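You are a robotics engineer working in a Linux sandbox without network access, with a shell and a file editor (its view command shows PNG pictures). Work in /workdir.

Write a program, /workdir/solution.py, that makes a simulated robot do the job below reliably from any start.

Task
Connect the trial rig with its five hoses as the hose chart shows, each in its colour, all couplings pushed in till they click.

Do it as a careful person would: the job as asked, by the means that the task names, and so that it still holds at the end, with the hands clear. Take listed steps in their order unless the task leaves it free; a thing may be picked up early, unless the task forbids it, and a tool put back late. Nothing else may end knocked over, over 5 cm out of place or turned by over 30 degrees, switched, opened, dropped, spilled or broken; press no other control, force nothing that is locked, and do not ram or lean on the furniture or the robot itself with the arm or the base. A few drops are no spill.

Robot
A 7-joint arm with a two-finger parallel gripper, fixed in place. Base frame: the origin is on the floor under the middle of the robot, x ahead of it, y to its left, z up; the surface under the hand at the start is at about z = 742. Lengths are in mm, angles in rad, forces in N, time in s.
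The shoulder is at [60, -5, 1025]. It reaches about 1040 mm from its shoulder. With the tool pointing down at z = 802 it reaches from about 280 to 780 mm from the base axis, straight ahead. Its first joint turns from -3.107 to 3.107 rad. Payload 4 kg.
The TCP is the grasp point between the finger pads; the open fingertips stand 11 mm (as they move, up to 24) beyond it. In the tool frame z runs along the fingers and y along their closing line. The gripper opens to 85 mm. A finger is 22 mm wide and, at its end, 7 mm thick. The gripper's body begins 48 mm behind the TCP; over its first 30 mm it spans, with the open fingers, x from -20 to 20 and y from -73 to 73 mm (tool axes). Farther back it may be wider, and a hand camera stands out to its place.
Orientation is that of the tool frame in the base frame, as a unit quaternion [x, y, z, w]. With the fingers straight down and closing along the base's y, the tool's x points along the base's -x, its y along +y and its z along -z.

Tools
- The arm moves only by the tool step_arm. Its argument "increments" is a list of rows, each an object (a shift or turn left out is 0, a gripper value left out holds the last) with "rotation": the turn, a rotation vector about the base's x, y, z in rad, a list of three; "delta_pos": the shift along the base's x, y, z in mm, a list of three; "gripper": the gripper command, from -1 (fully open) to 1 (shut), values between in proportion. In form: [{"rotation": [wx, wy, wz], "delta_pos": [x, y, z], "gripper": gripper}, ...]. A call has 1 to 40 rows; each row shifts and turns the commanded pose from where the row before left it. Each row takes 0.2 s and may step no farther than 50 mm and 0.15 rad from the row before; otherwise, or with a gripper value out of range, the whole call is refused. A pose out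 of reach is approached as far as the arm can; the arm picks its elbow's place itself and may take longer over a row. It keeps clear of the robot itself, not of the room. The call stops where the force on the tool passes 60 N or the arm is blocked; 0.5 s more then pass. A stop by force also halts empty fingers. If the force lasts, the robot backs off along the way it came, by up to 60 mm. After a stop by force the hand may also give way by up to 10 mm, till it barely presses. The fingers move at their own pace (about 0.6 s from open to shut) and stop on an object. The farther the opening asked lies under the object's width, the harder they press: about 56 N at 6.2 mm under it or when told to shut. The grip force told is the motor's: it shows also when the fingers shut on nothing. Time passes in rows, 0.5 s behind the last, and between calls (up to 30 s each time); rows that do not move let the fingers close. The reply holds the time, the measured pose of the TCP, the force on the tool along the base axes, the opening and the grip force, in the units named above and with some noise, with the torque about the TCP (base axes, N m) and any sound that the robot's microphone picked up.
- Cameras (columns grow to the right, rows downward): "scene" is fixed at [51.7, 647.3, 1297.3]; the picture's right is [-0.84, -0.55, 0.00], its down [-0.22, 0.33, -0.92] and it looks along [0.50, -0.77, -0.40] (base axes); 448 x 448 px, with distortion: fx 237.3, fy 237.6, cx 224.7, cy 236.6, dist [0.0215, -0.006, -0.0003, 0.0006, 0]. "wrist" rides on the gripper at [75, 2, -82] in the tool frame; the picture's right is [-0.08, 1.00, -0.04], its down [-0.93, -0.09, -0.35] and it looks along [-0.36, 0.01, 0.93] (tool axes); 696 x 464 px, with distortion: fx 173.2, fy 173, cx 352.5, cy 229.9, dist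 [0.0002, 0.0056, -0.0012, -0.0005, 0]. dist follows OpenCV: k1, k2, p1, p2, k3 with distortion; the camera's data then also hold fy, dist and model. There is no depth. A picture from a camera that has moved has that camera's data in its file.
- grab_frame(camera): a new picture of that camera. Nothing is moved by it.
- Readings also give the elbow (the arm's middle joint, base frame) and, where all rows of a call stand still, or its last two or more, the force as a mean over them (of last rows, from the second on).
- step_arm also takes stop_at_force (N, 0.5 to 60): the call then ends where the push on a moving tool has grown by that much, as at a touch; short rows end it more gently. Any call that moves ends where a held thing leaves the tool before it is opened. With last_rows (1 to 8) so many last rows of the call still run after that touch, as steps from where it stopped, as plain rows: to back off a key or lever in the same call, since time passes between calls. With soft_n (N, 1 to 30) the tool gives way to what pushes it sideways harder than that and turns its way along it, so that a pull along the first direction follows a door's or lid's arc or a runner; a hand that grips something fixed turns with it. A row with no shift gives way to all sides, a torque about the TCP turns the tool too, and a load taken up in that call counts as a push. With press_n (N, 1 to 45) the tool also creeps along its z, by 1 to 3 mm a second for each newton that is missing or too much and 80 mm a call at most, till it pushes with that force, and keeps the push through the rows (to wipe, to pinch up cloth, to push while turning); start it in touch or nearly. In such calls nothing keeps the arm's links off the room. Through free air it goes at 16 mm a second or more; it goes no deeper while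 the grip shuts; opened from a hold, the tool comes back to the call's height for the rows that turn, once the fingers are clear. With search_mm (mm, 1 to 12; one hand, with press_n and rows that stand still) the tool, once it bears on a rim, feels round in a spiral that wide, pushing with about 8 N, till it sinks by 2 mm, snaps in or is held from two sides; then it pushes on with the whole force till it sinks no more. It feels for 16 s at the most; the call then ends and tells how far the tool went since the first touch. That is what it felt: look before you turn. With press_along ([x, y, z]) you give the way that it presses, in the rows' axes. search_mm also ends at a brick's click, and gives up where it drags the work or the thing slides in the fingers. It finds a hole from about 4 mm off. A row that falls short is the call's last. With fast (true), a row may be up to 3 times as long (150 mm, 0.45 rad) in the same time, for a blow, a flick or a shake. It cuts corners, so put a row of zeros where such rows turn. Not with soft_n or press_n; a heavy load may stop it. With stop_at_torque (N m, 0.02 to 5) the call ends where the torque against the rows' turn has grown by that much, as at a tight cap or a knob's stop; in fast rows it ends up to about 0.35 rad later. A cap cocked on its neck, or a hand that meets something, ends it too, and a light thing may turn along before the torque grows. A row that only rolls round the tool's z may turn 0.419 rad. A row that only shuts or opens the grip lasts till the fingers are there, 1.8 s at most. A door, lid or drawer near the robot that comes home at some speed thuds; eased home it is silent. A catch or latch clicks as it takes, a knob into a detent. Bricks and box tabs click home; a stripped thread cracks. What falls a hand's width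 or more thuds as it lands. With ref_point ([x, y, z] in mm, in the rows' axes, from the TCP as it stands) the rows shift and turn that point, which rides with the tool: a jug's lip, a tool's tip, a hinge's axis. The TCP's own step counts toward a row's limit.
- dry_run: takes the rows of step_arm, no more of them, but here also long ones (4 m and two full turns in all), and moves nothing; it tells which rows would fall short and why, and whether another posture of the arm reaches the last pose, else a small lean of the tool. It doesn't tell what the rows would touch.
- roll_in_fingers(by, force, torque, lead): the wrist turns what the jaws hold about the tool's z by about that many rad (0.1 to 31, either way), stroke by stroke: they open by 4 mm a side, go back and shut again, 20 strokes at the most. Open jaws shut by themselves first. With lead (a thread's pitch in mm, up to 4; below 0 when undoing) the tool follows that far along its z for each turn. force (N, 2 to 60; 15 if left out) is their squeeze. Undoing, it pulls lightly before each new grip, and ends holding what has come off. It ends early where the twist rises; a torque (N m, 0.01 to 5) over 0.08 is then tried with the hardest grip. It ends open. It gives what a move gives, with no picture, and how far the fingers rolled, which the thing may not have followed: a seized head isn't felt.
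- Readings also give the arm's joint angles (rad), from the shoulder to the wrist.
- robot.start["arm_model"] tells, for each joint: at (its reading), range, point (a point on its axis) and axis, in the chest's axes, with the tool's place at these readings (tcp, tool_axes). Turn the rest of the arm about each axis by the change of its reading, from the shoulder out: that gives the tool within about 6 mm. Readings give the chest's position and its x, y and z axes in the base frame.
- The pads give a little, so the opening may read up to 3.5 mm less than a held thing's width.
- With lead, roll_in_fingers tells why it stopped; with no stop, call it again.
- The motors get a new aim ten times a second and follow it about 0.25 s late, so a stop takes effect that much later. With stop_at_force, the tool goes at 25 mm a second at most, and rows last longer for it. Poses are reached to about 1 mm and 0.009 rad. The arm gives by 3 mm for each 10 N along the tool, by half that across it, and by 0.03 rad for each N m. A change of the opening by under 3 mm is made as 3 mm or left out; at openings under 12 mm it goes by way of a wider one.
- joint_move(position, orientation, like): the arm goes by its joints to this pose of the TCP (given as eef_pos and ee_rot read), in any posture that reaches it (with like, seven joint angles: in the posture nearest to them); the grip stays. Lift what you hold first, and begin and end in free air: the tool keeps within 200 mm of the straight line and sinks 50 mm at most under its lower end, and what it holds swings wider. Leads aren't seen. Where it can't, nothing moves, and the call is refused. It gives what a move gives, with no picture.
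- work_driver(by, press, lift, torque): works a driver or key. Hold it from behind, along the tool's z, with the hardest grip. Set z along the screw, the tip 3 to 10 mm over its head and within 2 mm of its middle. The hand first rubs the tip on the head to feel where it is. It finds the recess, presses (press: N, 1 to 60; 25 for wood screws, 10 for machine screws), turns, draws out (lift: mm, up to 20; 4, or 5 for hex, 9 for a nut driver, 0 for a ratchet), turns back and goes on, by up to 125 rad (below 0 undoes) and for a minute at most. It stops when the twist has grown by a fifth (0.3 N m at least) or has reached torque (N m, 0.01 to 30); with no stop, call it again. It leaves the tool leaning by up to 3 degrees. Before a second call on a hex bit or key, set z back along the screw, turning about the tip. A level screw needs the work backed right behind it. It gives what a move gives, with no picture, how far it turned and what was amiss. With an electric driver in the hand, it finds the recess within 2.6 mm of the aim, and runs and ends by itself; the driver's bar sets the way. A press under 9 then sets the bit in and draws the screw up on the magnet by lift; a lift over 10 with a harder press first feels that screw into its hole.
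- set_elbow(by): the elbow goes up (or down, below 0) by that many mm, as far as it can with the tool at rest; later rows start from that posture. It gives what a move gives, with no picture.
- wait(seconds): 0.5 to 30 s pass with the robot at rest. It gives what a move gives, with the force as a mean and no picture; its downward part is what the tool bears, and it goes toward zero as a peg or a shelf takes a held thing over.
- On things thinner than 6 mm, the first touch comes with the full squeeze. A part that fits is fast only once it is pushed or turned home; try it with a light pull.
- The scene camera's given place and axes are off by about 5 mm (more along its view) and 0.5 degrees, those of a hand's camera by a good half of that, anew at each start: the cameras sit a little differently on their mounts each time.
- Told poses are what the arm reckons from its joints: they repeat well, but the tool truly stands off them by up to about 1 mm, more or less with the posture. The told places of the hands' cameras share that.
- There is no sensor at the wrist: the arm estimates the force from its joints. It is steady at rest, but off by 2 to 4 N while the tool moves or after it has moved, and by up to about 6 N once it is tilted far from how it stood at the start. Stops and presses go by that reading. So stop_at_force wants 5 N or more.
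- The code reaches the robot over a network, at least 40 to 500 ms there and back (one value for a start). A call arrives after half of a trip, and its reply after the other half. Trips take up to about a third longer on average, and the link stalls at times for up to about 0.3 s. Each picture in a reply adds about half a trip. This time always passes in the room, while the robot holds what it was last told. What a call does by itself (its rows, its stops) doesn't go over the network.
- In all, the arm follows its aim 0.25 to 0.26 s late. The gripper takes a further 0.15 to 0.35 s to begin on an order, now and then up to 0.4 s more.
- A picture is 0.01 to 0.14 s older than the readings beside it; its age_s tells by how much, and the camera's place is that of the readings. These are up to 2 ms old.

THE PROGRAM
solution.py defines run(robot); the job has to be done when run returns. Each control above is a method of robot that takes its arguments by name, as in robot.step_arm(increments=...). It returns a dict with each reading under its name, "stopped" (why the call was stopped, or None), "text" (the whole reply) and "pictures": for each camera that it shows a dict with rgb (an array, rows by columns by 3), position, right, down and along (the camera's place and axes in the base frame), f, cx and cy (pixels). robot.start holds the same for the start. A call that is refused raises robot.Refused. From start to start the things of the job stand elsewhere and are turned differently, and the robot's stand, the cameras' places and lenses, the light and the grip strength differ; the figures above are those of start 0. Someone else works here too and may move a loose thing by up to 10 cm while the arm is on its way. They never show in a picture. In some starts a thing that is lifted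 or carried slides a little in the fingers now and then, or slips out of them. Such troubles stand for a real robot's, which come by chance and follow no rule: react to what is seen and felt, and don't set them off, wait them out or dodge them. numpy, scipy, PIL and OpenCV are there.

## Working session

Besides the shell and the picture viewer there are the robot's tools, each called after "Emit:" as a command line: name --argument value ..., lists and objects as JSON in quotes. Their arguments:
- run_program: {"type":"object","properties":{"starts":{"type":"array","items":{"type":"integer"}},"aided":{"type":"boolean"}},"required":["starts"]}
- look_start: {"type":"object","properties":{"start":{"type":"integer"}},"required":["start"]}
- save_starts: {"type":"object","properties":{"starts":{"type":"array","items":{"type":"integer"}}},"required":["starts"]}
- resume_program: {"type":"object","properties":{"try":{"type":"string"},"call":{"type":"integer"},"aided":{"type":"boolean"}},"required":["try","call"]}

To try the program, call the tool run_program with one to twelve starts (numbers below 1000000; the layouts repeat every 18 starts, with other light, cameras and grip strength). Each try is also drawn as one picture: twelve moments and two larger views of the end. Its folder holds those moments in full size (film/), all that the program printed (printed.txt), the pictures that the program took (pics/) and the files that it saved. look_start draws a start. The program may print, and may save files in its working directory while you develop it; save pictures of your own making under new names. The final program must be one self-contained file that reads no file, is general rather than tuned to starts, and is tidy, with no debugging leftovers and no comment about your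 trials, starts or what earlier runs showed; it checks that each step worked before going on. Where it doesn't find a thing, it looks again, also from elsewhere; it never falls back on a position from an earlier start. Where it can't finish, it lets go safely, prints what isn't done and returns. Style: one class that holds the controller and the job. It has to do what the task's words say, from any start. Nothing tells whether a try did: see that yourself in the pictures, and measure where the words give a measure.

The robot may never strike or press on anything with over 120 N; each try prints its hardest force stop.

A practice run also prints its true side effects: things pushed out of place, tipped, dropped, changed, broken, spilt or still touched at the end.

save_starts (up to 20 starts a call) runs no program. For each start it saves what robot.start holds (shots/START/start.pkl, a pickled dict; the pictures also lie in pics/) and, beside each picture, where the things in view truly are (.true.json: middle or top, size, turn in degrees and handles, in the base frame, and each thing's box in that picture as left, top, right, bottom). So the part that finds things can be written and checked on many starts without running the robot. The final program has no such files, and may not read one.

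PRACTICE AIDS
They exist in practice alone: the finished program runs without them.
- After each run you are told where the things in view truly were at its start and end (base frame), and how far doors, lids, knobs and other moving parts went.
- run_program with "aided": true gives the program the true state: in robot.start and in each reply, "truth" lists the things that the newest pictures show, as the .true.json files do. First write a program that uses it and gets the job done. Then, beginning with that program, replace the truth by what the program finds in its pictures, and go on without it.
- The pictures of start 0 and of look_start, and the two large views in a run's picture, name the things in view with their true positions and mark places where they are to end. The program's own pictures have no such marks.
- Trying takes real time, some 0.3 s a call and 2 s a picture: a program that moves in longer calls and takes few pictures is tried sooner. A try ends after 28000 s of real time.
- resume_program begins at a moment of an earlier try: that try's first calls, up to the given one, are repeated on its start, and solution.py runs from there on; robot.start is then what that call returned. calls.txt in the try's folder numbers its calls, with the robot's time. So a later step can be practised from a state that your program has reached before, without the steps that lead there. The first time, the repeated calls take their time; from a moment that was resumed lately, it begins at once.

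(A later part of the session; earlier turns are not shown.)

Emit:
run_program --starts '[1]' --aided true

```text
start 1: the program ran to its end; ended at 19 s after 14 calls; force stops 0; side effects: none; picture: runs/002_start1/film.png
truly, at the start (base frame, mm): yellow hose middle [354.0, 472.0, 741.0]; yellow coupling middle [426.0, 560.0, 745.0], turned -57.0 degrees; yellow coupling middle [462.0, 447.0, 745.0], turned -83.0 degrees; green hose middle [432.0, 353.0, 741.0]; green coupling middle [530.0, 378.0, 745.0], turned -90.0 degrees; green coupling middle [524.0, 340.0, 745.0], turned -79.0 degrees; red hose middle [347.0, 211.0, 741.0]; red coupling middle [440.0, 273.0, 745.0], turned -73.0 degrees; red coupling middle [444.0, 157.0, 745.0], turned -103.0 degrees; blue hose middle [412.0, 75.0, 743.0]; blue coupling middle [511.0, 106.0, 745.0], turned -89.0 degrees; blue coupling middle [505.0, 38.0, 745.0], turned -94.0 degrees; white hose middle [418.0, 13.0, 743.0]; white coupling middle [515.0, -6.0, 746.0], turned -119.0 degrees; white coupling middle [488.0, -62.0, 745.0], turned -120.0 degrees
truly, at the end (base frame, mm): yellow hose middle [354.0, 472.0, 741.0]; yellow coupling middle [426.0, 560.0, 745.0], turned -57.0 degrees; yellow coupling middle [462.0, 447.0, 745.0], turned -83.0 degrees; green hose middle [432.0, 353.0, 741.0]; green coupling middle [530.0, 378.0, 745.0], turned -90.0 degrees; green coupling middle [524.0, 340.0, 745.0], turned -79.0 degrees; red hose middle [347.0, 211.0, 741.0]; red coupling middle [440.0, 273.0, 745.0], turned -73.0 degrees; red coupling middle [444.0, 157.0, 745.0], turned -103.0 degrees; blue hose middle [412.0, 75.0, 743.0]; blue coupling middle [511.0, 106.0, 745.0], turned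 -89.0 degrees; blue coupling middle [505.0, 38.0, 745.0], turned -94.0 degrees; white hose middle [418.0, 13.0, 743.0]; white coupling middle [515.0, -6.0, 746.0], turned -119.0 degrees; white coupling middle [488.0, -62.0, 745.0], turned -120.0 degrees
st axes: [[1.0, 0.0, 0.0], [0.0, 1.0, 0.0], [0.0, 0.0, 1.0]] ['stopped', 'text', 'time_s', 'eef_pos', 'ee_rot', 'wrist_force', 'ft_torque', 'opening', 'gripper_force', 'joint angles', 'elbow', "joints allow a turn about the tool's z of", 'chest position', 'chest axes', 'truth', 'pictures'] []
taken ['stopped', 'text', 'taken', 'truth', 'pictures']
time_s: 13.4
eef_pos: [560.6, 379.5, 809.8]
ee_rot: [-0.001, 1.0, -0.003, 0.0]
wrist_force: [1.3, -1.2, 0.5]
ft_torque: [-0.01, 0.18, 0.15]
opening: 85.0
gripper_force: 0.1
joint angles: [0.52, 1.002, -0.305, 1.052, 0.29, 1.131, 2.328]
elbow: [370.1, 171.0, 1252.7]
joints allow a turn about the tool's z of: [6.109, -0.873]
chest position: [0.0, -0.0, 1024.7]
chest axes: [[1.0, 0.0, 0.0], [0.0, 1.0, 0.0001], [0.0, -0.0001, 1.0]] ['stopped', 'text', 'time_s', 'eef_pos', 'ee_rot', 'wrist_force', 'ft_torque', 'opening', 'gripper_force', 'joint angles', 'elbow', "joints allow a turn about the tool's z of", 'chest position', 'chest axes', 'truth', 'pictures'] []
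taken ['stopped', 'text', 'taken', 'truth', 'pictures']
time_s: 15.6
eef_pos: [529.7, 377.9, 790.0]
ee_rot: [-0.001, 1.0, 0.002, 0.002]
wrist_force: [0.9, -1.0, 0.9]
ft_torque: [0.04, 0.12, 0.1]
opening: 34.3
gripper_force: 0.1
joint angles: [0.529, 0.967, -0.307, 1.21, 0.298, 1.004, 2.274]
elbow: [361.1, 169.1, 1265.9]
joints allow a turn about the tool's z of: [6.109, -1.047]
chest position: [0.0, -0.0, 1024.7]
chest axes: [[1.0, 0.0, 0.0], [0.0, 1.0, 0.0], [0.0, 0.0, 1.0]] ['stopped', 'text', 'time_s', 'eef_pos', 'ee_rot', 'wrist_force', 'ft_torque', 'opening', 'gripper_force', 'joint angles', 'elbow', "joints allow a turn about the tool's z of", 'chest position', 'chest axes', 'truth', 'pictures'] []
taken ['stopped', 'text', 'taken', 'truth', 'pictures']
time_s: 18.8
eef_pos: [559.5, 0.6, 811.1]
ee_rot: [-0.002, 1.0, 0.0, -0.002]
wrist_force: [-0.6, -1.1, 2.0]
ft_torque: [0.16, -0.09, -0.08]
opening: 16.4
gripper_force: 0.0
joint angles: [-0.25, 0.766, -0.405, 1.62, 0.377, 0.838, 2.834]
elbow: [339.0, -77.1, 1329.8]
joints allow a turn about the tool's z of: [6.283, -0.698]
chest position: [0.0, -0.0, 1024.7]
chest axes: [[1.0, 0.0, 0.0], [0.0, 1.0, 0.0], [0.0, 0.0, 1.0]] ['stopped', 'text', 'time_s', 'eef_pos', 'ee_rot', 'wrist_force', 'ft_torque', 'opening', 'gripper_force', 'joint angles', 'elbow', "joints allow a turn about the tool's z of", 'chest position', 'chest axes', 'truth', 'pictures'] []
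taken ['stopped', 'text', 'taken', 'truth', 'pictures']
```

```bash
cd /workdir; ls runs runs/002_start1 runs/002_start1/*/; cat runs/002_start1/calls.txt; python3 -c "
import cv2,numpy as np,glob
f=sorted(glob.glob('runs/002_start1/pics/*wrist.png'))
print(f)
ims=[cv2.imread(x) for x in f][-7:]
cv2.imwrite('v/a.png',np.vstack([np.hstack(ims[r*2:r*2+2]) for r in range(3)]))
"
```

```text
runs:
002_start1

runs/002_start1:
calls.txt
film
film.png
out.pkl
pics
printed.txt
solution.py

runs/002_start1/film/:
00_0s.png
01_0s.png
02_6s.png
03_6s.png
04_6s.png
05_11s.png
06_11s.png
07_19s.png
08_19s.png
09_19s.png
10_19s.png
11_19s.png

runs/002_start1/pics/:
000_scene.json
000_scene.png
000_wrist.json
000_wrist.png
002_wrist.json
002_wrist.png
005_wrist.json
005_wrist.png
007_wrist.json
007_wrist.png
010_wrist.json
010_wrist.png
012_wrist.json
012_wrist.png
014_wrist.json
014_wrist.png
017_wrist.json
017_wrist.png
1 1.9 s step_arm
2 2.2 s grab_frame
3 5.8 s step_arm
4 6.2 s grab_frame
5 9.0 s step_arm
6 9.4 s grab_frame
7 11.1 s step_arm
8 11.4 s grab_frame
9 13.4 s step_arm
10 13.7 s grab_frame
11 15.6 s step_arm
12 15.9 s grab_frame
13 18.8 s step_arm
14 19.1 s grab_frame
['runs/002_start1/pics/000_wrist.png', 'runs/002_start1/pics/002_wrist.png', 'runs/002_start1/pics/005_wrist.png', 'runs/002_start1/pics/007_wrist.png', 'runs/002_start1/pics/010_wrist.png', 'runs/002_start1/pics/012_wrist.png', 'runs/002_start1/pics/014_wrist.png', 'runs/002_start1/pics/017_wrist.png']
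```

View /workdir/v/a.png

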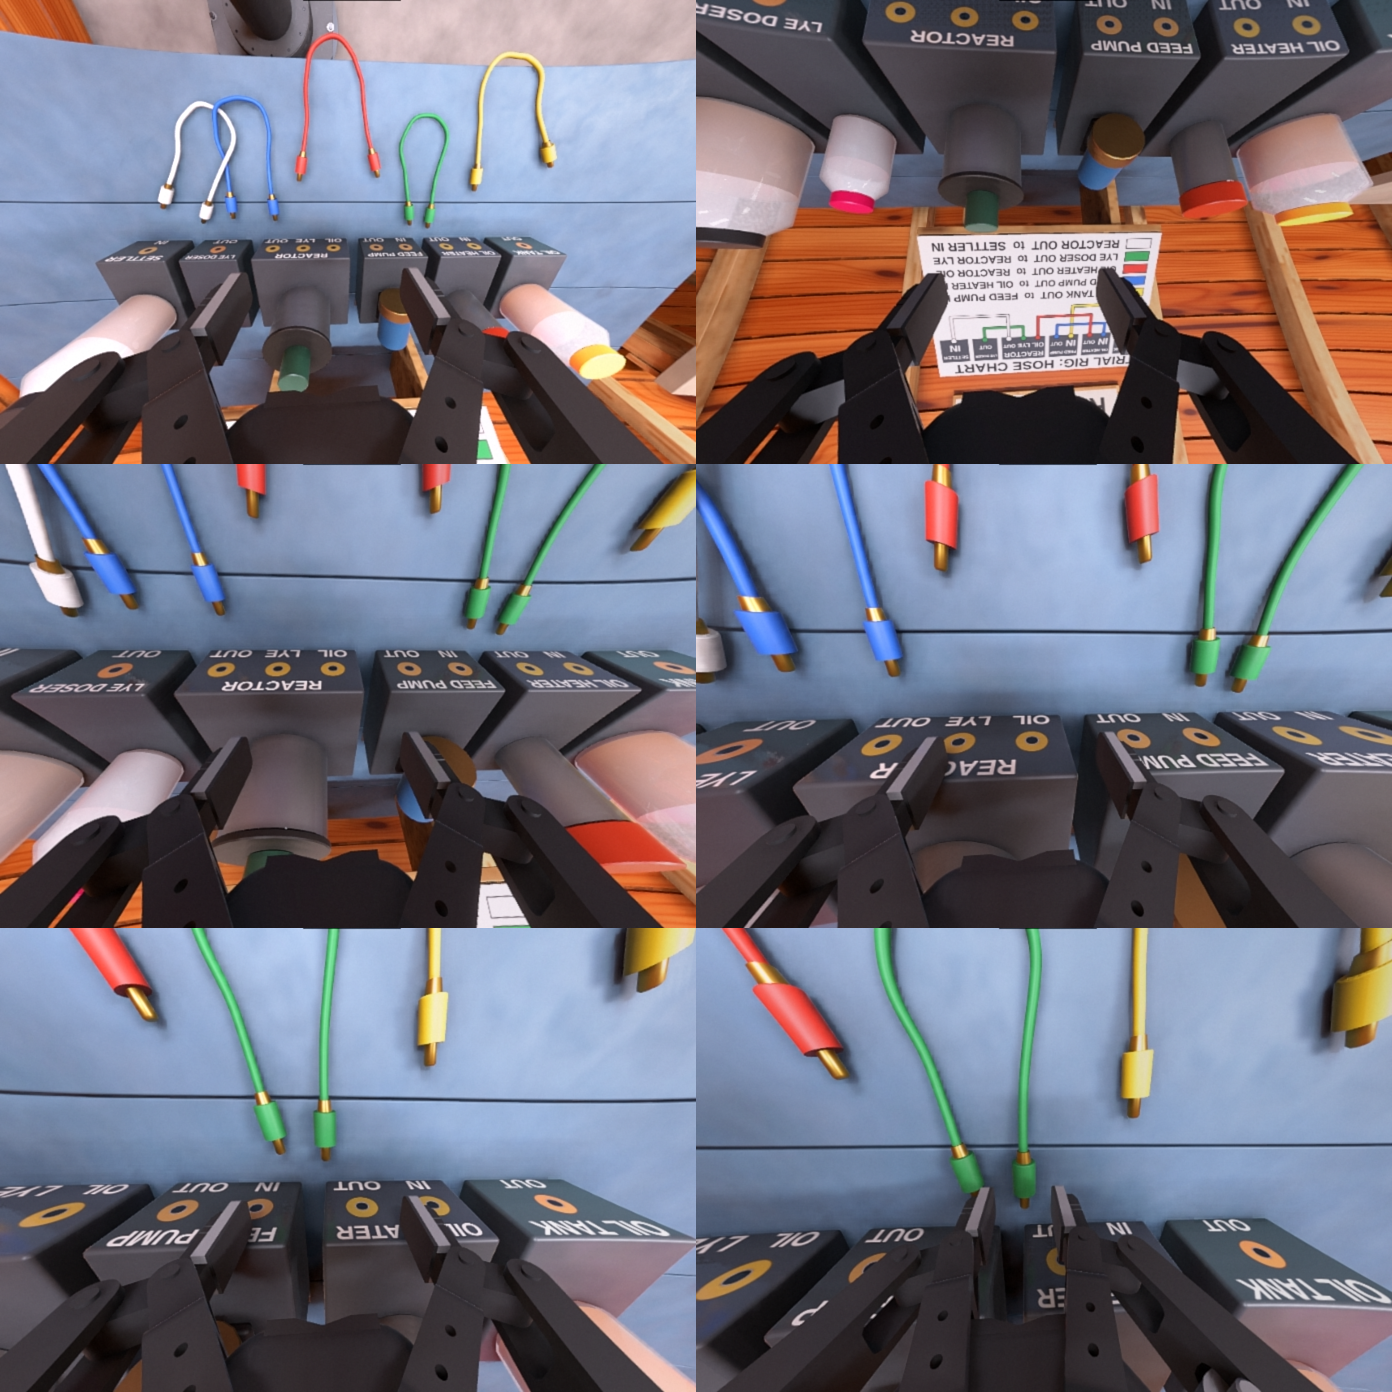

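```bash
cd /workdir; python3 -c "
import pickle
for i in range(18):
    d=pickle.load(open(f'shots/{i}/start.pkl','rb'))
    w=d['pictures']['wrist'];s=d['pictures']['scene']
    print(i,w['f'],w.get('fy'),w['cx'],w['cy'],w.get('dist'),w.get('model'),'|',s.get('model'),list(d['pictures']),d['joint angles'])
"; head -60 runs/002_start1/printed.txt | cut -c1-200; python3 -c "import mujoco" ; python3 -c "import torch"; python3 -c "import sklearn"; python3 -c "import skimage"; python3 -c "import matplotlib"; python3 --version; which gcc g++
```

```text
0 173.2 173.0 352.5 229.9 [ 0.0002  0.0056 -0.0012 -0.0005  0.    ] radial | radial ['scene', 'wrist'] [-0.023, 0.016, 0.471, 1.4, -0.009, 1.728, -2.651]
1 205.3 205.3 342.0 232.4 [-0.0235  0.016   0.0023 -0.0009  0.    ] radial | radial ['scene', 'wrist'] [0.672, 0.243, -0.031, 1.194, 0.007, 1.705, 2.44]
2 218.0 218.1 336.3 242.0 [-0.0512  0.0224  0.0006 -0.001   0.    ] radial | radial ['scene', 'wrist'] [0.363, 0.037, -0.22, 1.415, 0.007, 1.689, 2.56]
3 201.5 201.3 356.5 226.2 [-0.0532  0.0154 -0.0015 -0.0004  0.    ] radial | radial ['scene', 'wrist'] [0.592, 0.037, 0.016, 1.349, 0.0, 1.756, 2.567]
4 214.3 213.7 342.6 234.4 [-0.0468  0.022   0.0008  0.0006  0.    ] radial | radial ['scene', 'wrist'] [2.087, -0.38, 1.292, 1.412, 0.377, 1.82, 2.423]
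5 285.3 284.9 345.3 240.6 [-0.0178 -0.0111 -0.0009 -0.0004  0.    ] radial | radial ['scene', 'wrist'] [0.101, 0.22, 0.548, 1.358, -0.113, 1.593, -2.707]
6 256.4 256.4 361.5 240.9 [-0.0076 -0.008  -0.0012  0.0009  0.    ] radial | radial ['scene', 'wrist'] [1.147, 0.086, -0.042, 1.464, 0.003, 1.592, 1.953]
7 227.3 227.5 361.4 221.3 [-0.0466  0.0032  0.0003 -0.0006  0.    ] radial | radial ['scene', 'wrist'] [-2.173, -0.45, -1.265, 1.424, -0.447, 1.834, -2.328]
8 227.6 227.5 359.9 237.8 [-0.0606  0.0058  0.0008  0.0015  0.    ] radial | radial ['scene', 'wrist'] [0.213, 0.255, 0.569, 1.386, -0.136, 1.538, -2.798]
9 199.5 199.6 327.1 234.3 [ 0.0019 -0.0018  0.0014 -0.0003  0.    ] radial | radial ['scene', 'wrist'] [1.34, 0.106, -0.007, 1.456, 0.002, 1.583, 1.796]
10 256.3 256.2 368.9 233.2 [ 0.0034 -0.0098 -0.0008  0.001   0.    ] radial | radial ['scene', 'wrist'] [-0.223, 0.016, 0.152, 1.424, -0.002, 1.703, -2.766]
11 189.4 189.0 349.1 228.1 [-0.04    0.004  -0.001   0.0008  0.    ] radial | radial ['scene', 'wrist'] [-0.068, 0.016, 0.34, 1.389, -0.005, 1.738, -2.733]
12 243.8 243.1 351.1 231.5 [-0.0317  0.0341  0.0001  0.0008  0.    ] radial | radial ['scene', 'wrist'] [1.868, -0.461, 1.229, 1.497, 0.442, 1.787, 2.567]
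13 198.6 199.1 327.1 234.5 [-0.0237  0.0046 -0.0012 -0.0002  0.    ] radial | radial ['scene', 'wrist'] [0.002, 0.014, 0.232, 1.372, -0.003, 1.756, -2.911]
14 209.8 209.4 342.6 221.2 [-0.0512  0.0153  0.0028 -0.0013  0.    ] radial | radial ['scene', 'wrist'] [1.079, 0.066, 0.086, 1.375, -0.005, 1.702, 2.149]
15 238.8 238.8 367.6 219.6 [-0.0045 -0.0057  0.001  -0.0003  0.    ] radial | radial ['scene', 'wrist'] [-0.206, 0.012, 0.136, 1.44, -0.003, 1.688, -2.8]
16 203.1 203.2 350.2 227.2 [-0.0687  0.0205 -0.0019  0.      0.    ] radial | radial ['scene', 'wrist'] [1.307, 0.26, 0.005, 1.393, -0.002, 1.489, 1.838]
17 203.2 203.9 363.6 218.1 [-0.0631  0.0174 -0.0017  0.0004  0.    ] radial | radial ['scene', 'wrist'] [1.984, -0.531, 1.183, 1.524, 0.501, 1.803, 2.41]
time_s: 1.9
eef_pos: [480.0, 199.6, 999.6]
ee_rot: [0.0, 1.0, 0.0, -0.002]
wrist_force: [0.2, 0.3, 0.8]
ft_torque: [-0.19, 0.05, -0.06]
opening: 85.0
gripper_force: 0.0
joint angles: [0.438, 0.412, -0.002, 1.487, -0.002, 1.244, 2.704]
elbow: [215.0, 67.0, 1410.1]
joints allow a turn about the tool's z of: [6.283, -1.222]
chest position: [0.0, -0.0, 1024.7]
chest axes: [[1.0, 0.0, 0.0], [0.0, 1.0, 0.0], [0.0, 0.0, 1.0]] ['stopped', 'text', 'time_s', 'eef_pos', 'ee_rot', 'wrist_force', 'ft_torque', 'opening', 'gripper_force', 'joint angles', 'elbow', "joi
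taken ['stopped', 'text', 'taken', 'truth', 'pictures']
time_s: 5.8
eef_pos: [559.9, 201.1, 1000.3]
ee_rot: [-0.001, 0.901, -0.002, 0.435]
wrist_force: [0.8, -3.5, -0.9]
ft_torque: [0.34, -0.08, 0.23]
opening: 85.0
gripper_force: 0.0
joint angles: [1.576, 0.534, 1.281, 2.157, 1.367, -0.077, 1.18]
elbow: [68.9, 218.9, 1384.0]
joints allow a turn about the tool's z of: [6.283, -2.094]
chest position: [0.0, -0.0, 1024.7]
chest axes: [[1.0, 0.0, 0.0], [0.0, 1.0, 0.0], [0.0, 0.0, 1.0]] ['stopped', 'text', 'time_s', 'eef_pos', 'ee_rot', 'wrist_force', 'ft_torque', 'opening', 'gripper_force', 'joint angles', 'elbow', "joi
taken ['stopped', 'text', 'taken', 'truth', 'pictures']
time_s: 9.0
eef_pos: [560.1, 200.4, 878.7]
ee_rot: [0.0, 0.989, 0.003, 0.15]
wrist_force: [1.3, -2.0, 0.8]
ft_torque: [0.17, 0.18, 0.09]
opening: 85.0
gripper_force: 0.0
joint angles: [0.302, 0.564, -0.22, 1.744, 0.436, 0.614, 2.34]
elbow: [275.1, 61.0, 1380.9]
joints allow a turn about the tool's z of: [6.283, -1.222]
chest position: [0.0, -0.0, 1024.7]
chest axes: [[1.0, 0.0, 0.0], [0.0, 1.0, 0.0], [0.0, 0.0, 1.0]] ['stopped', 'text', 'time_s', 'eef_pos', 'ee_rot', 'wrist_force', 'ft_torque', 'opening', 'gripper_force', 'joint angles', 'elbow', "joi
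taken ['stopped', 'text', 'taken', 'truth', 'pictures']
time_s: 11.1
eef_pos: [559.6, 200.2, 810.5]
ee_rot: [0.003, 1.0, 0.0, 0.0]
wrist_force: [1.0, -0.5, 0.3]
ft_torque: [0.09, -0.02, -0.09]
opening: 85.0
gripper_force: 0.0
joint angles: [0.19, 0.819, -0.332, 1.477, 0.311, 0.899, 2.519]
elbow: [360.9, 51.9, 1313.9]
joints allow a turn about the tool's z of: [6.283, -1.047]
chest position: [0.0, -0.0, 1024.7]
chest axes: [[1.0, 0.0, 0.0], [0.0, 1.0, 0.0], [0.0, 0.0, 1.0]] ['stopped', 'text', 'time_s', 'eef_pos', 'ee_rot', 'wrist_force', 'ft_torque', 'opening', 'gripper_force', 'joint angles', 'elbow', "joi
taken ['stopped', 'text', 'taken', 'truth', 'pictures']
time_s: 13.4
eef_pos: [560.6, 379.5, 809.8]
ee_rot: [-0.001, 1.0, -0.003, 0.0]
wrist_force: [1.3, -1.2, 0.5]
ft_torque: [-0.01, 0.18, 0.15]
opening: 85.0
gripper_force: 0.1
joint angles: [0.52, 1.002, -0.305, 1.052, 0.29, 1.131, 2.328]
Python 3.13.15Traceback (most recent call last):
  File "<string>", line 1, in <module>
    import torch
ModuleNotFoundError: No module named 'torch'
Traceback (most recent call last):
  File "<string>", line 1, in <module>
    import sklearn
ModuleNotFoundError: No module named 'sklearn'
Traceback (most recent call last):
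  File "<string>", line 1, in <module>
    import skimage
ModuleNotFoundError: No module named 'skimage'
Traceback (most recent call last):
  File "<string>", line 1, in <module>
    import matplotlib
ModuleNotFoundError: No module named 'matplotlib'
which: no gcc in (/usr/local/sbin:/usr/local/bin:/usr/sbin:/usr/bin:/sbin:/bin)
which: no g++ in (/usr/local/sbin:/usr/local/bin:/usr/sbin:/usr/bin:/sbin:/bin)
```

View /workdir/runs/002_start1/film.png

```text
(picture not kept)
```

```bash
cd /workdir; cat > dev.py <<'EOF'
import numpy as np, cv2, json, pickle, glob
class Cam:
    def __init__(s,p):
        s.rgb=np.asarray(p['rgb']); s.pos=np.array(p['position'],float)
        s.R=np.array([p['right'],p['down'],p['along']],float)
        s.K=np.array([[p['f'],0,p['cx']],[0,p.get('fy',p['f']),p['cy']],[0,0,1.]]); s.d=np.array(p.get('dist',np.zeros(5)),float)
    def proj(s,P):
        P=np.asarray(P,float); q=(P-s.pos)@s.R.T
        z=np.maximum(q[...,2],1e-3); x=q[...,0]/z; y=q[...,1]/z; r2=np.minimum(x*x+y*y,6); k1,k2,p1,p2,k3=s.d
        g=1+k1*r2+k2*r2*r2
        return np.stack([s.K[0,0]*(x*g+2*p1*x*y+p2*(r2+2*x*x))+s.K[0,2], s.K[1,1]*(y*g+p1*(r2+2*y*y)+2*p2*x*y)+s.K[1,2]],-1)
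    def ray(s,uv):
        uv=np.asarray(uv,float)
        n=cv2.undistortPointsIter(uv.reshape(-1,1,2),s.K,s.d,None,None,(3,50,1e-8)).reshape(-1,2)
        v=np.c_[n,np.ones(len(n))]@s.R; v/=np.linalg.norm(v,axis=1,keepdims=True)
        return v.reshape(uv.shape[:-1]+(3,))
    def onz(s,uv,z):
        v=s.ray(uv); return s.pos+v*((z-s.pos[2])/v[...,2:3])
    def sample(s,P):
        uv=s.proj(P).astype(np.float32); return cv2.remap(s.rgb,uv[...,0],uv[...,1],cv2.INTER_CUBIC)
def load(fn):
    p=json.load(open(fn.replace('.png','.json'))); p['rgb']=cv2.imread(fn)[...,::-1].copy(); return p
def tri(cs,uvs):
    A=np.zeros((3,3));b=np.zeros(3)
    for c,uv in zip(cs,uvs):
        v=c.ray(uv); M=np.eye(3)-np.outer(v,v); A+=M;b+=M@c.pos
    P=np.linalg.solve(A,b); return P,[np.round(c.proj(P)-uv,1) for c,uv in zip(cs,uvs)]
def save(fn,rgb): cv2.imwrite(fn,np.ascontiguousarray(rgb[...,::-1]))
EOF
python3 -c "
from dev import *
o=pickle.load(open('runs/002_start1/out.pkl','rb'))
C=[Cam(x['pictures']['wrist']) for x in o]
print(o[0]['pictures']['wrist'].keys(), o[0]['pictures']['wrist']['right'])
print(tri([C[1],C[2],C[3]],[(329,20),(333,204),(335,276)]))
print(tri([C[1],C[2],C[3]],[(268,16),(278,204),(263,278)]))
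print(tri([C[1],C[2],C[3]],[(203,12),(220,205),(185,280)]))
print(tri([C[1],C[2],C[3]],[(469,27),(460,204),(505,272)]))
print(tri([C[4],C[5]],[(541,276),(566,326)]))
ys,zs=np.meshgrid(np.arange(600,-200,-.5),np.arange(950,720,-.5))
P=np.stack([ys*0+610,ys,zs],-1)
xs,ys=np.meshgrid(np.arange(480,580,1/8),np.arange(400,320,-1/8))
Q=np.stack([xs,ys,xs*0+745],-1)
save('v/a.png',np.vstack([C[1].sample(P),C[2].sample(P),np.hstack([C[4].sample(Q),C[5].sample(Q)])]))
print(o[5]['truth'])
"
```

```text
dict_keys(['position', 'right', 'down', 'along', 'f', 'cx', 'cy', 'fy', 'dist', 'model', 'age_s', 'rgb']) [-0.0111  0.9984  0.0553]
(array([577.9351738 , 207.15695724, 763.96127794]), [array([ 1.4, -0.6]), array([-0.9,  0.6]), array([-0.5, -0.3])])
(array([579.21644895, 153.09022438, 761.53109854]), [array([ 0.7, -0.2]), array([-0.7,  0.8]), array([ 0.1, -0.9])])
(array([575.648564  , 100.92734189, 767.35484249]), [array([-0.4, -1.4]), array([-0.5,  0.6]), array([0.8, 0.2])])
(array([567.83134801, 326.09427098, 780.36975176]), [array([ 2.2, -3.2]), array([-0.8,  1.1]), array([-0.3,  1.1])])
(array([572.36980566, 543.41841606, 776.30545452]), [array([ 6.7, -1.1]), array([-7.4,  0.3])])
[{'name': 'yellow hose', 'centre': [354.0, 472.0, 741.0], 'corners': [[407.0, 548.0, 745.0], [308.0, 492.0, 740.0], [313.0, 429.0, 740.0], [440.0, 444.0, 745.0]], 'top_z': 745.0}, {'name': 'yellow coupling', 'centre': [426.0, 560.0, 745.0], 'size': [16.0, 16.0, 46.0], 'yaw': -57.0, 'tilt': 90, 'foot_top_z': [737.0, 753.0]}, {'name': 'yellow coupling', 'centre': [462.0, 447.0, 745.0], 'size': [16.0, 16.0, 46.0], 'yaw': -83.0, 'tilt': 90, 'foot_top_z': [737.0, 753.0]}, {'name': 'green hose', 'centre': [432.0, 353.0, 741.0], 'corners': [[388.0, 381.0, 740.0], [374.0, 333.0, 740.0], [503.0, 336.0, 745.0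], [508.0, 378.0, 745.0]], 'top_z': 745.0}, {'name': 'green coupling', 'centre': [530.0, 378.0, 745.0], 'size': [16.0, 16.0, 46.0], 'yaw': -90.0, 'tilt': 90, 'foot_top_z': [737.0, 753.0]}, {'name': 'green coupling', 'centre': [524.0, 340.0, 745.0], 'size': [16.0, 16.0, 46.0], 'yaw': -79.0, 'tilt': 90, 'foot_top_z': [737.0, 753.0]}, {'name': 'red hose', 'centre': [347.0, 211.0, 741.0], 'corners': [[419.0, 266.0, 745.0], [288.0, 224.0, 740.0], [297.0, 182.0, 740.0], [423.0, 162.0, 745.0]], 'top_z': 745.0}, {'name': 'red coupling', 'centre': [440.0, 273.0, 745.0], 'size': [16.0, 16.0, 46.0], 'yaw': -73.0, 'tilt': 90, 'foot_top_z': [737.0, 753.0]}, {'name': 'red coupling', 'centre': [444.0, 157.0, 745.0], 'size': [16.0, 16.0, 46.0], 'yaw': -103.0, 'tilt': 90, 'foot_top_z': [737.0, 753.0]}, {'name': 'blue hose', 'centre': [412.0, 75.0, 743.0], 'corners': [[360.0, 105.0, 742.0], [364.0, 47.0, 747.0], [484.0, 39.0, 745.0], [489.0, 105.0, 745.0]], 'top_z': 747.0}, {'name': 'blue coupling', 'centre': [511.0, 106.0, 745.0], 'size': [16.0, 16.0, 46.0], 'yaw': -89.0, 'tilt': 90, 'foot_top_z': [736.0, 754.0]}, {'name': 'white hose', 'centre': [418.0, 13.0, 743.0], 'corners': [[391.0, 62.0, 743.0], [360.0, 22.0, 740.0], [469.0, -51.0, 745.0], [496.0, 5.0, 747.0]], 'top_z': 747.0}]
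```

View /workdir/v/a.png

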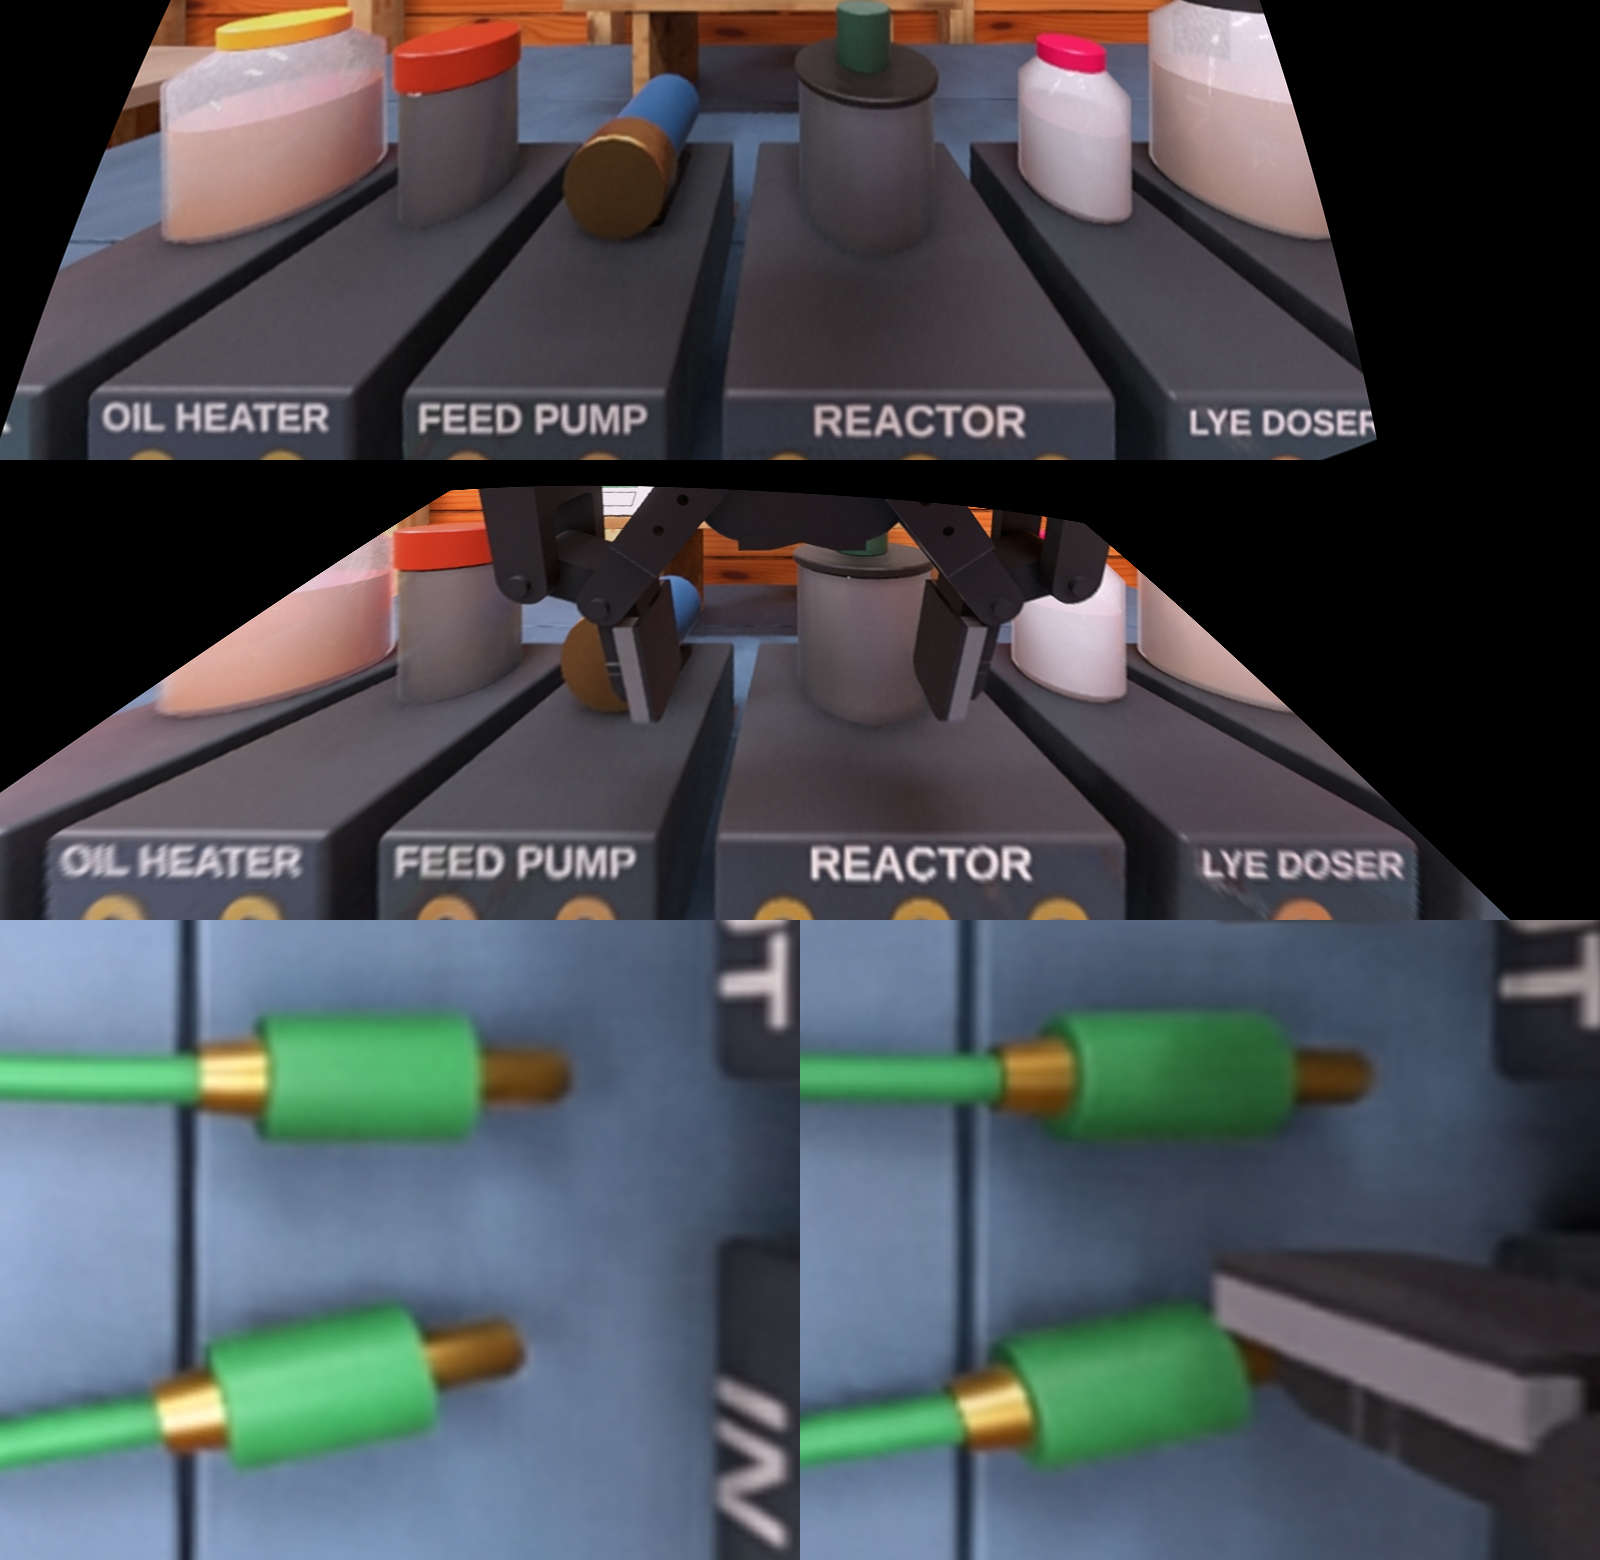

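```bash
cd /workdir; python3 -c "
from dev import *
o=pickle.load(open('runs/002_start1/out.pkl','rb'))
C=[Cam(x['pictures']['wrist']) for x in o]
ys,zs=np.meshgrid(np.arange(620,-180,-.5),np.arange(830,720,-.5))
P=np.stack([ys*0+571,ys,zs],-1)
ims=[c.sample(P) for c in C[:5]]
ch=cv2.resize(C[1].rgb[220:390,200:480][::-1,::-1],None,fx=3,fy=3,interpolation=cv2.INTER_CUBIC)
pad=np.zeros((ch.shape[0],1600,3),np.uint8); pad[:,:ch.shape[1]]=ch
save('v/a.png',np.vstack(ims[:4]+[pad]))
"
```

```text
(no output)
```

View /workdir/v/a.png

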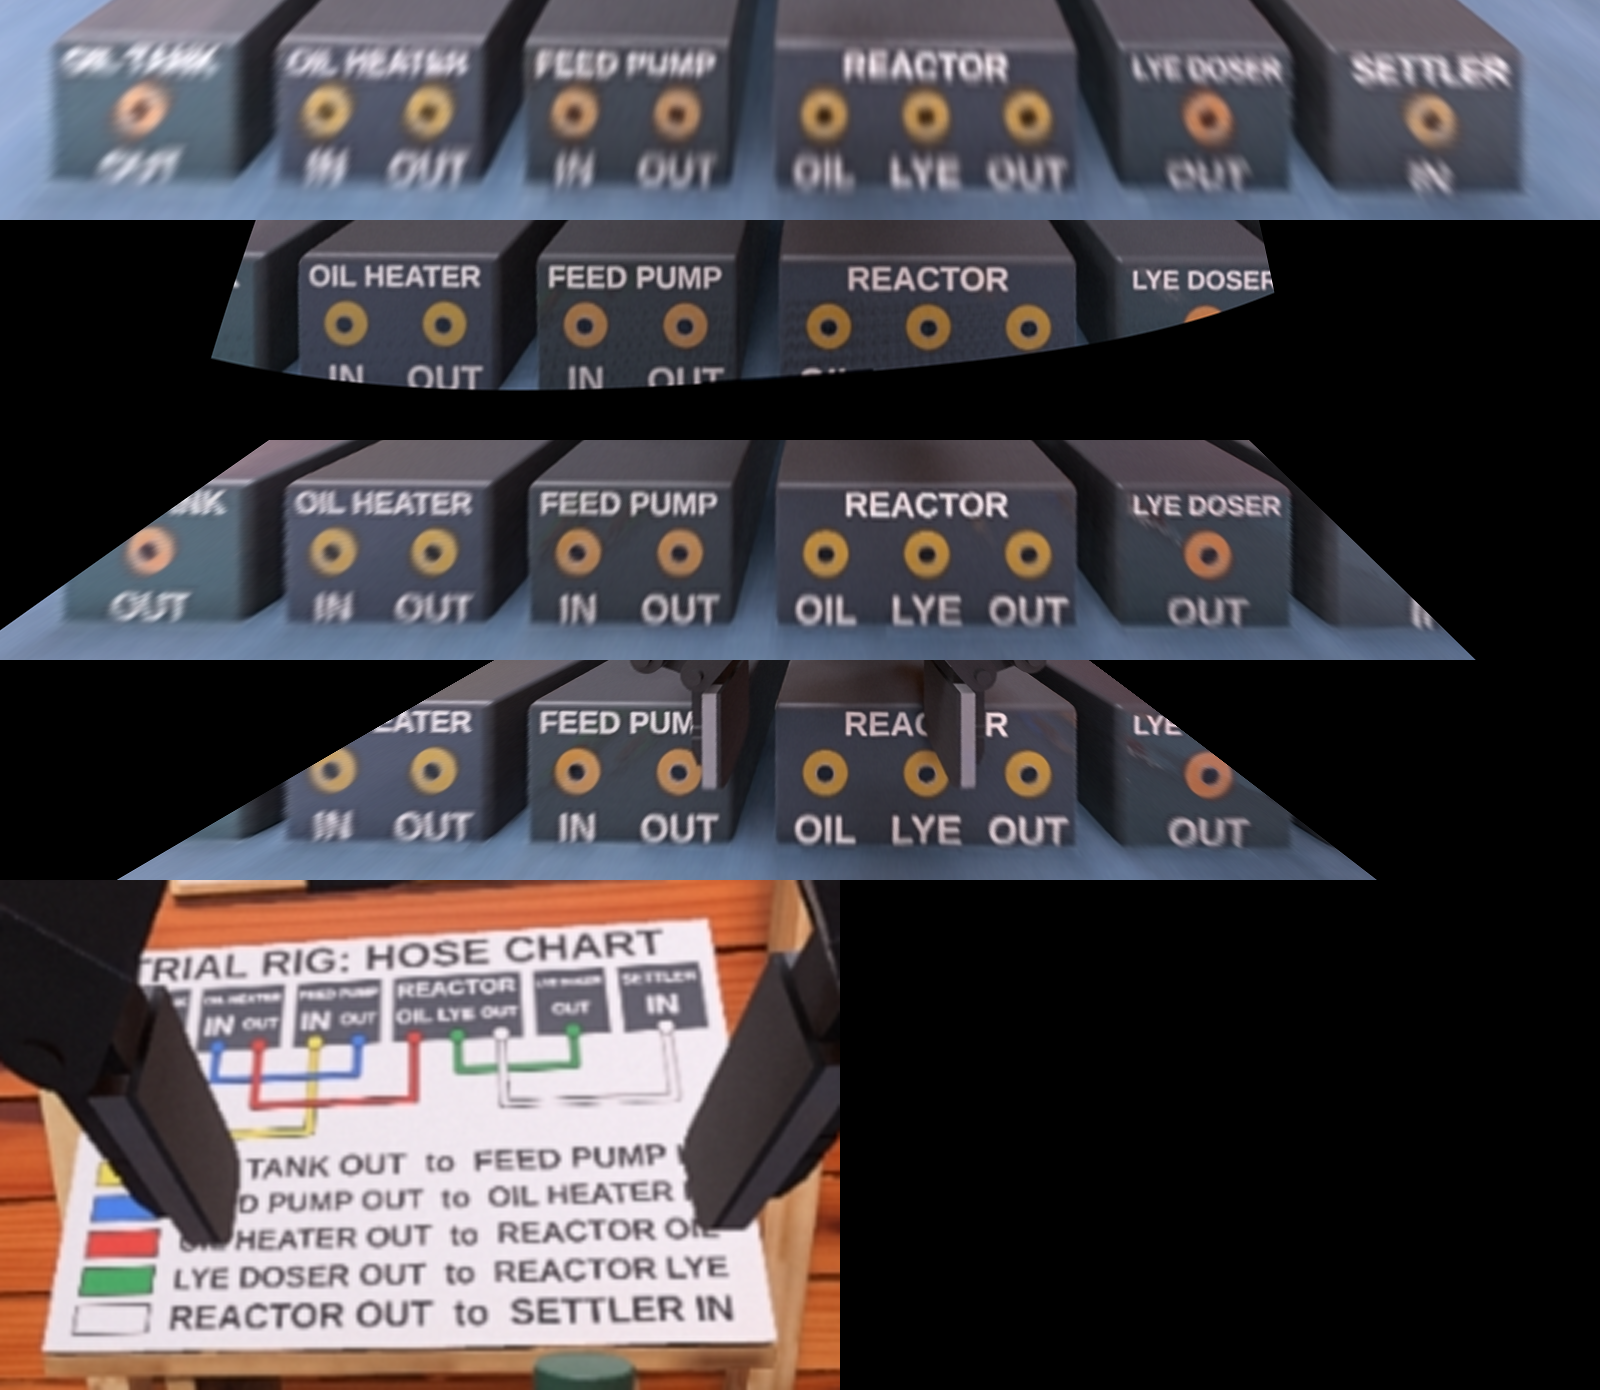

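Emit:
save_starts --starts '[18,19,20,21,22,23,24,25,26,27,28,29,30,31,32,33,34,35,36,37]'

```text
shots/18: start.pkl, pics/000_scene.true.json, pics/000_wrist.true.json
shots/19: start.pkl, pics/000_scene.true.json, pics/000_wrist.true.json
shots/20: start.pkl, pics/000_scene.true.json, pics/000_wrist.true.json
shots/21: start.pkl, pics/000_scene.true.json, pics/000_wrist.true.json
shots/22: start.pkl, pics/000_scene.true.json, pics/000_wrist.true.json
shots/23: start.pkl, pics/000_scene.true.json, pics/000_wrist.true.json
shots/24: start.pkl, pics/000_scene.true.json, pics/000_wrist.true.json
shots/25: start.pkl, pics/000_scene.true.json, pics/000_wrist.true.json
shots/26: start.pkl, pics/000_scene.true.json, pics/000_wrist.true.json
shots/27: start.pkl, pics/000_scene.true.json, pics/000_wrist.true.json
shots/28: start.pkl, pics/000_scene.true.json, pics/000_wrist.true.json
shots/29: start.pkl, pics/000_scene.true.json, pics/000_wrist.true.json
shots/30: start.pkl, pics/000_scene.true.json, pics/000_wrist.true.json
shots/31: start.pkl, pics/000_scene.true.json, pics/000_wrist.true.json
shots/32: start.pkl, pics/000_scene.true.json, pics/000_wrist.true.json
shots/33: start.pkl, pics/000_scene.true.json, pics/000_wrist.true.json
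shots/34: start.pkl, pics/000_scene.true.json, pics/000_wrist.true.json
shots/35: start.pkl, pics/000_scene.true.json, pics/000_wrist.true.json
shots/36: start.pkl, pics/000_scene.true.json, pics/000_wrist.true.json
shots/37: start.pkl, pics/000_scene.true.json, pics/000_wrist.true.json
```

```bash
cd /workdir; python3 -c "
import cv2,numpy as np,json,pickle
for i in [0,18,36,1,19,37,2,20,4,22,8,26,9,27,16,34]:
    d=pickle.load(open(f'shots/{i}/start.pkl','rb'))
    w=d['pictures']['wrist']
    print(i,d['eef_pos'],w['f'])
    t={}
    for c in ['scene','wrist']:
        for th in json.load(open(f'shots/{i}/pics/000_{c}.true.json'))['things']:
            t[(th['name'],tuple(th['centre']))]=th
    print('   ',' '.join('%s(%d,%d,%d|%d)'%(k[0][0],*[int(x) for x in k[1]],int(v.get('yaw'))+90) for k,v in t.items() if 'coupling' in k[0]), set(tuple(v['size']) for v in t.values() if 'size' in v))
ims=[cv2.resize(cv2.imread(f'shots/{i}/pics/000_wrist.png'),(420,280),interpolation=cv2.INTER_AREA) for i in range(18,38)]
for i,m in enumerate(ims): cv2.putText(m,str(i+18),(5,25),0,0.8,(255,255,255),2)
cv2.imwrite('v/a.png',np.vstack([np.hstack(ims[r*4:r*4+4]) for r in range(5)]))
"
```

```text
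0 [346.3, -146.5, 1185.0] 173.2
    y(836,87,751|-35) y(750,5,751|-61) g(651,-14,751|-39) g(570,-76,751|-60) r(622,-145,751|-19) r(602,-202,751|-19) b(526,-229,751|-29) b(475,-296,751|-33) w(420,-356,751|-27) w(367,-437,751|-56) {(16.0, 16.0, 46.0)}
18 [384.4, -252.7, 1190.5] 200.8
    y(835,88,751|-36) y(744,2,751|-65) g(655,-10,751|-35) g(570,-76,751|-60) r(622,-145,751|-19) r(602,-202,751|-19) b(527,-228,751|-28) b(475,-295,751|-33) w(419,-356,751|-27) w(367,-437,751|-56) {(16.0, 16.0, 46.0)}
36 [364.1, -280.3, 1137.2] 188.7
    g(655,-10,751|-35) g(570,-76,751|-60) r(622,-145,751|-19) r(602,-202,751|-19) b(528,-228,751|-28) b(475,-296,751|-33) w(419,-357,751|-27) w(367,-437,751|-56) {(16.0, 16.0, 46.0)}
1 [375.6, 264.9, 1165.9] 205.3
    y(426,560,745|33) y(462,447,745|7) g(530,378,745|0) g(524,340,745|11) r(440,273,745|17) r(444,157,745|-13) b(511,106,745|1) b(505,38,745|-4) w(515,-6,746|-29) w(488,-62,745|-30) {(16.0, 16.0, 46.0)}
19 [169.9, 335.6, 1093.2] 307.7
    y(426,559,745|33) y(463,447,745|7) g(530,378,745|-1) g(527,332,745|5) r(441,269,745|14) r(445,158,745|-12) b(510,106,745|1) b(502,30,745|-8) w(515,-5,746|-28) w(488,-61,745|-29) {(16.0, 16.0, 46.0)}
37 [420.4, 75.4, 1152.3] 196.8
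    y(426,560,745|33) y(461,447,745|7) g(532,379,745|1) g(524,341,745|13) r(439,274,745|18) r(443,156,745|-13) b(511,106,745|1) b(506,42,745|-2) w(515,-9,746|-31) w(488,-62,745|-30) {(16.0, 16.0, 46.0)}
2 [332.3, 176.8, 1173.2] 218.0
    y(456,358,744|7) y(466,281,744|-14) g(500,177,744|-15) g(484,114,744|-17) r(601,137,744|-29) r(573,84,744|-29) b(572,-95,744|-23) b(567,-115,744|13) w(519,-167,745|-27) w(495,-214,744|-13) {(16.0, 16.0, 46.0)}
20 [286.1, 244.1, 1151.1] 210.3
    y(456,358,744|7) y(467,285,744|-11) g(500,176,744|-15) g(484,114,744|-17) r(601,137,744|-29) r(573,84,744|-29) b(573,-96,744|-23) b(567,-115,744|14) w(518,-168,745|-29) w(495,-213,744|-14) {(16.0, 16.0, 46.0)}
4 [367.9, 78.9, 1188.6] 214.3
    y(631,428,740|-38) y(552,356,740|-61) g(645,306,740|24) g(671,209,740|24) r(637,125,740|-1) r(635,65,740|-1) b(598,29,740|6) b(604,-31,740|6) w(649,-129,740|-78) w(598,-144,740|-71) {(17.0, 17.0, 47.0)}
22 [218.3, 306.3, 1137.3] 198.4
    y(631,428,740|-38) y(551,356,740|-61) g(645,305,740|24) g(671,208,740|24) r(637,125,740|-1) r(635,65,740|-1) b(598,29,740|6) b(604,-31,740|6) w(648,-129,740|-78) w(597,-144,740|-71) {(17.0, 17.0, 47.0)}
8 [466.6, -83.7, 1110.9] 227.6
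    y(453,452,755|10) y(467,408,755|18) g(419,308,756|195) g(418,275,757|153) r(496,200,755|19) r(516,143,755|19) b(490,26,755|40) b(529,-13,755|42) w(566,-87,756|-15) w(558,-121,755|-2) {(17.0, 17.0, 47.0)}
26 [261.0, 271.2, 1157.6] 321.3
    y(452,454,755|11) y(465,410,755|19) g(420,307,756|197) g(420,277,757|155) r(496,200,755|19) r(516,143,755|19) b(489,25,755|38) b(526,-10,755|43) w(569,-91,756|-14) w(561,-129,755|-2) {(17.0, 17.0, 47.0)}
9 [138.0, 349.4, 1137.0] 199.5
    y(446,546,748|-12) y(442,519,748|-1) g(421,404,748|-20) g(401,347,748|-20) r(393,283,748|10) r(396,199,748|0) b(392,129,750|215) b(398,104,748|173) w(472,33,748|7) w(484,-22,748|10) {(16.0, 16.0, 46.0)}
27 [203.4, 316.4, 1098.8] 210.3
    y(446,546,748|-12) y(442,519,748|-1) g(421,404,748|-20) g(401,347,748|-20) r(393,285,748|12) r(396,199,748|0) b(391,132,750|217) b(398,107,748|175) w(471,34,748|8) w(484,-22,748|10) {(16.0, 16.0, 46.0)}
16 [170.0, 407.4, 1096.5] 203.1
    y(533,631,750|-24) y(476,550,750|-40) g(482,382,750|15) g(468,236,750|-25) r(524,344,750|12) r(536,286,750|12) b(481,132,750|21) b(503,73,750|20) w(525,20,750|-30) w(500,-25,750|-26) {(16.0, 16.0, 45.0)}
34 [350.6, 297.3, 1096.6] 224.3
    y(533,631,750|-24) y(476,549,750|-40) g(484,370,750|9) g(468,236,750|-25) r(524,344,750|12) r(536,286,750|12) b(481,132,750|21) b(503,74,750|21) w(525,20,750|-30) w(503,-23,750|-24) {(16.0, 16.0, 45.0)}
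```

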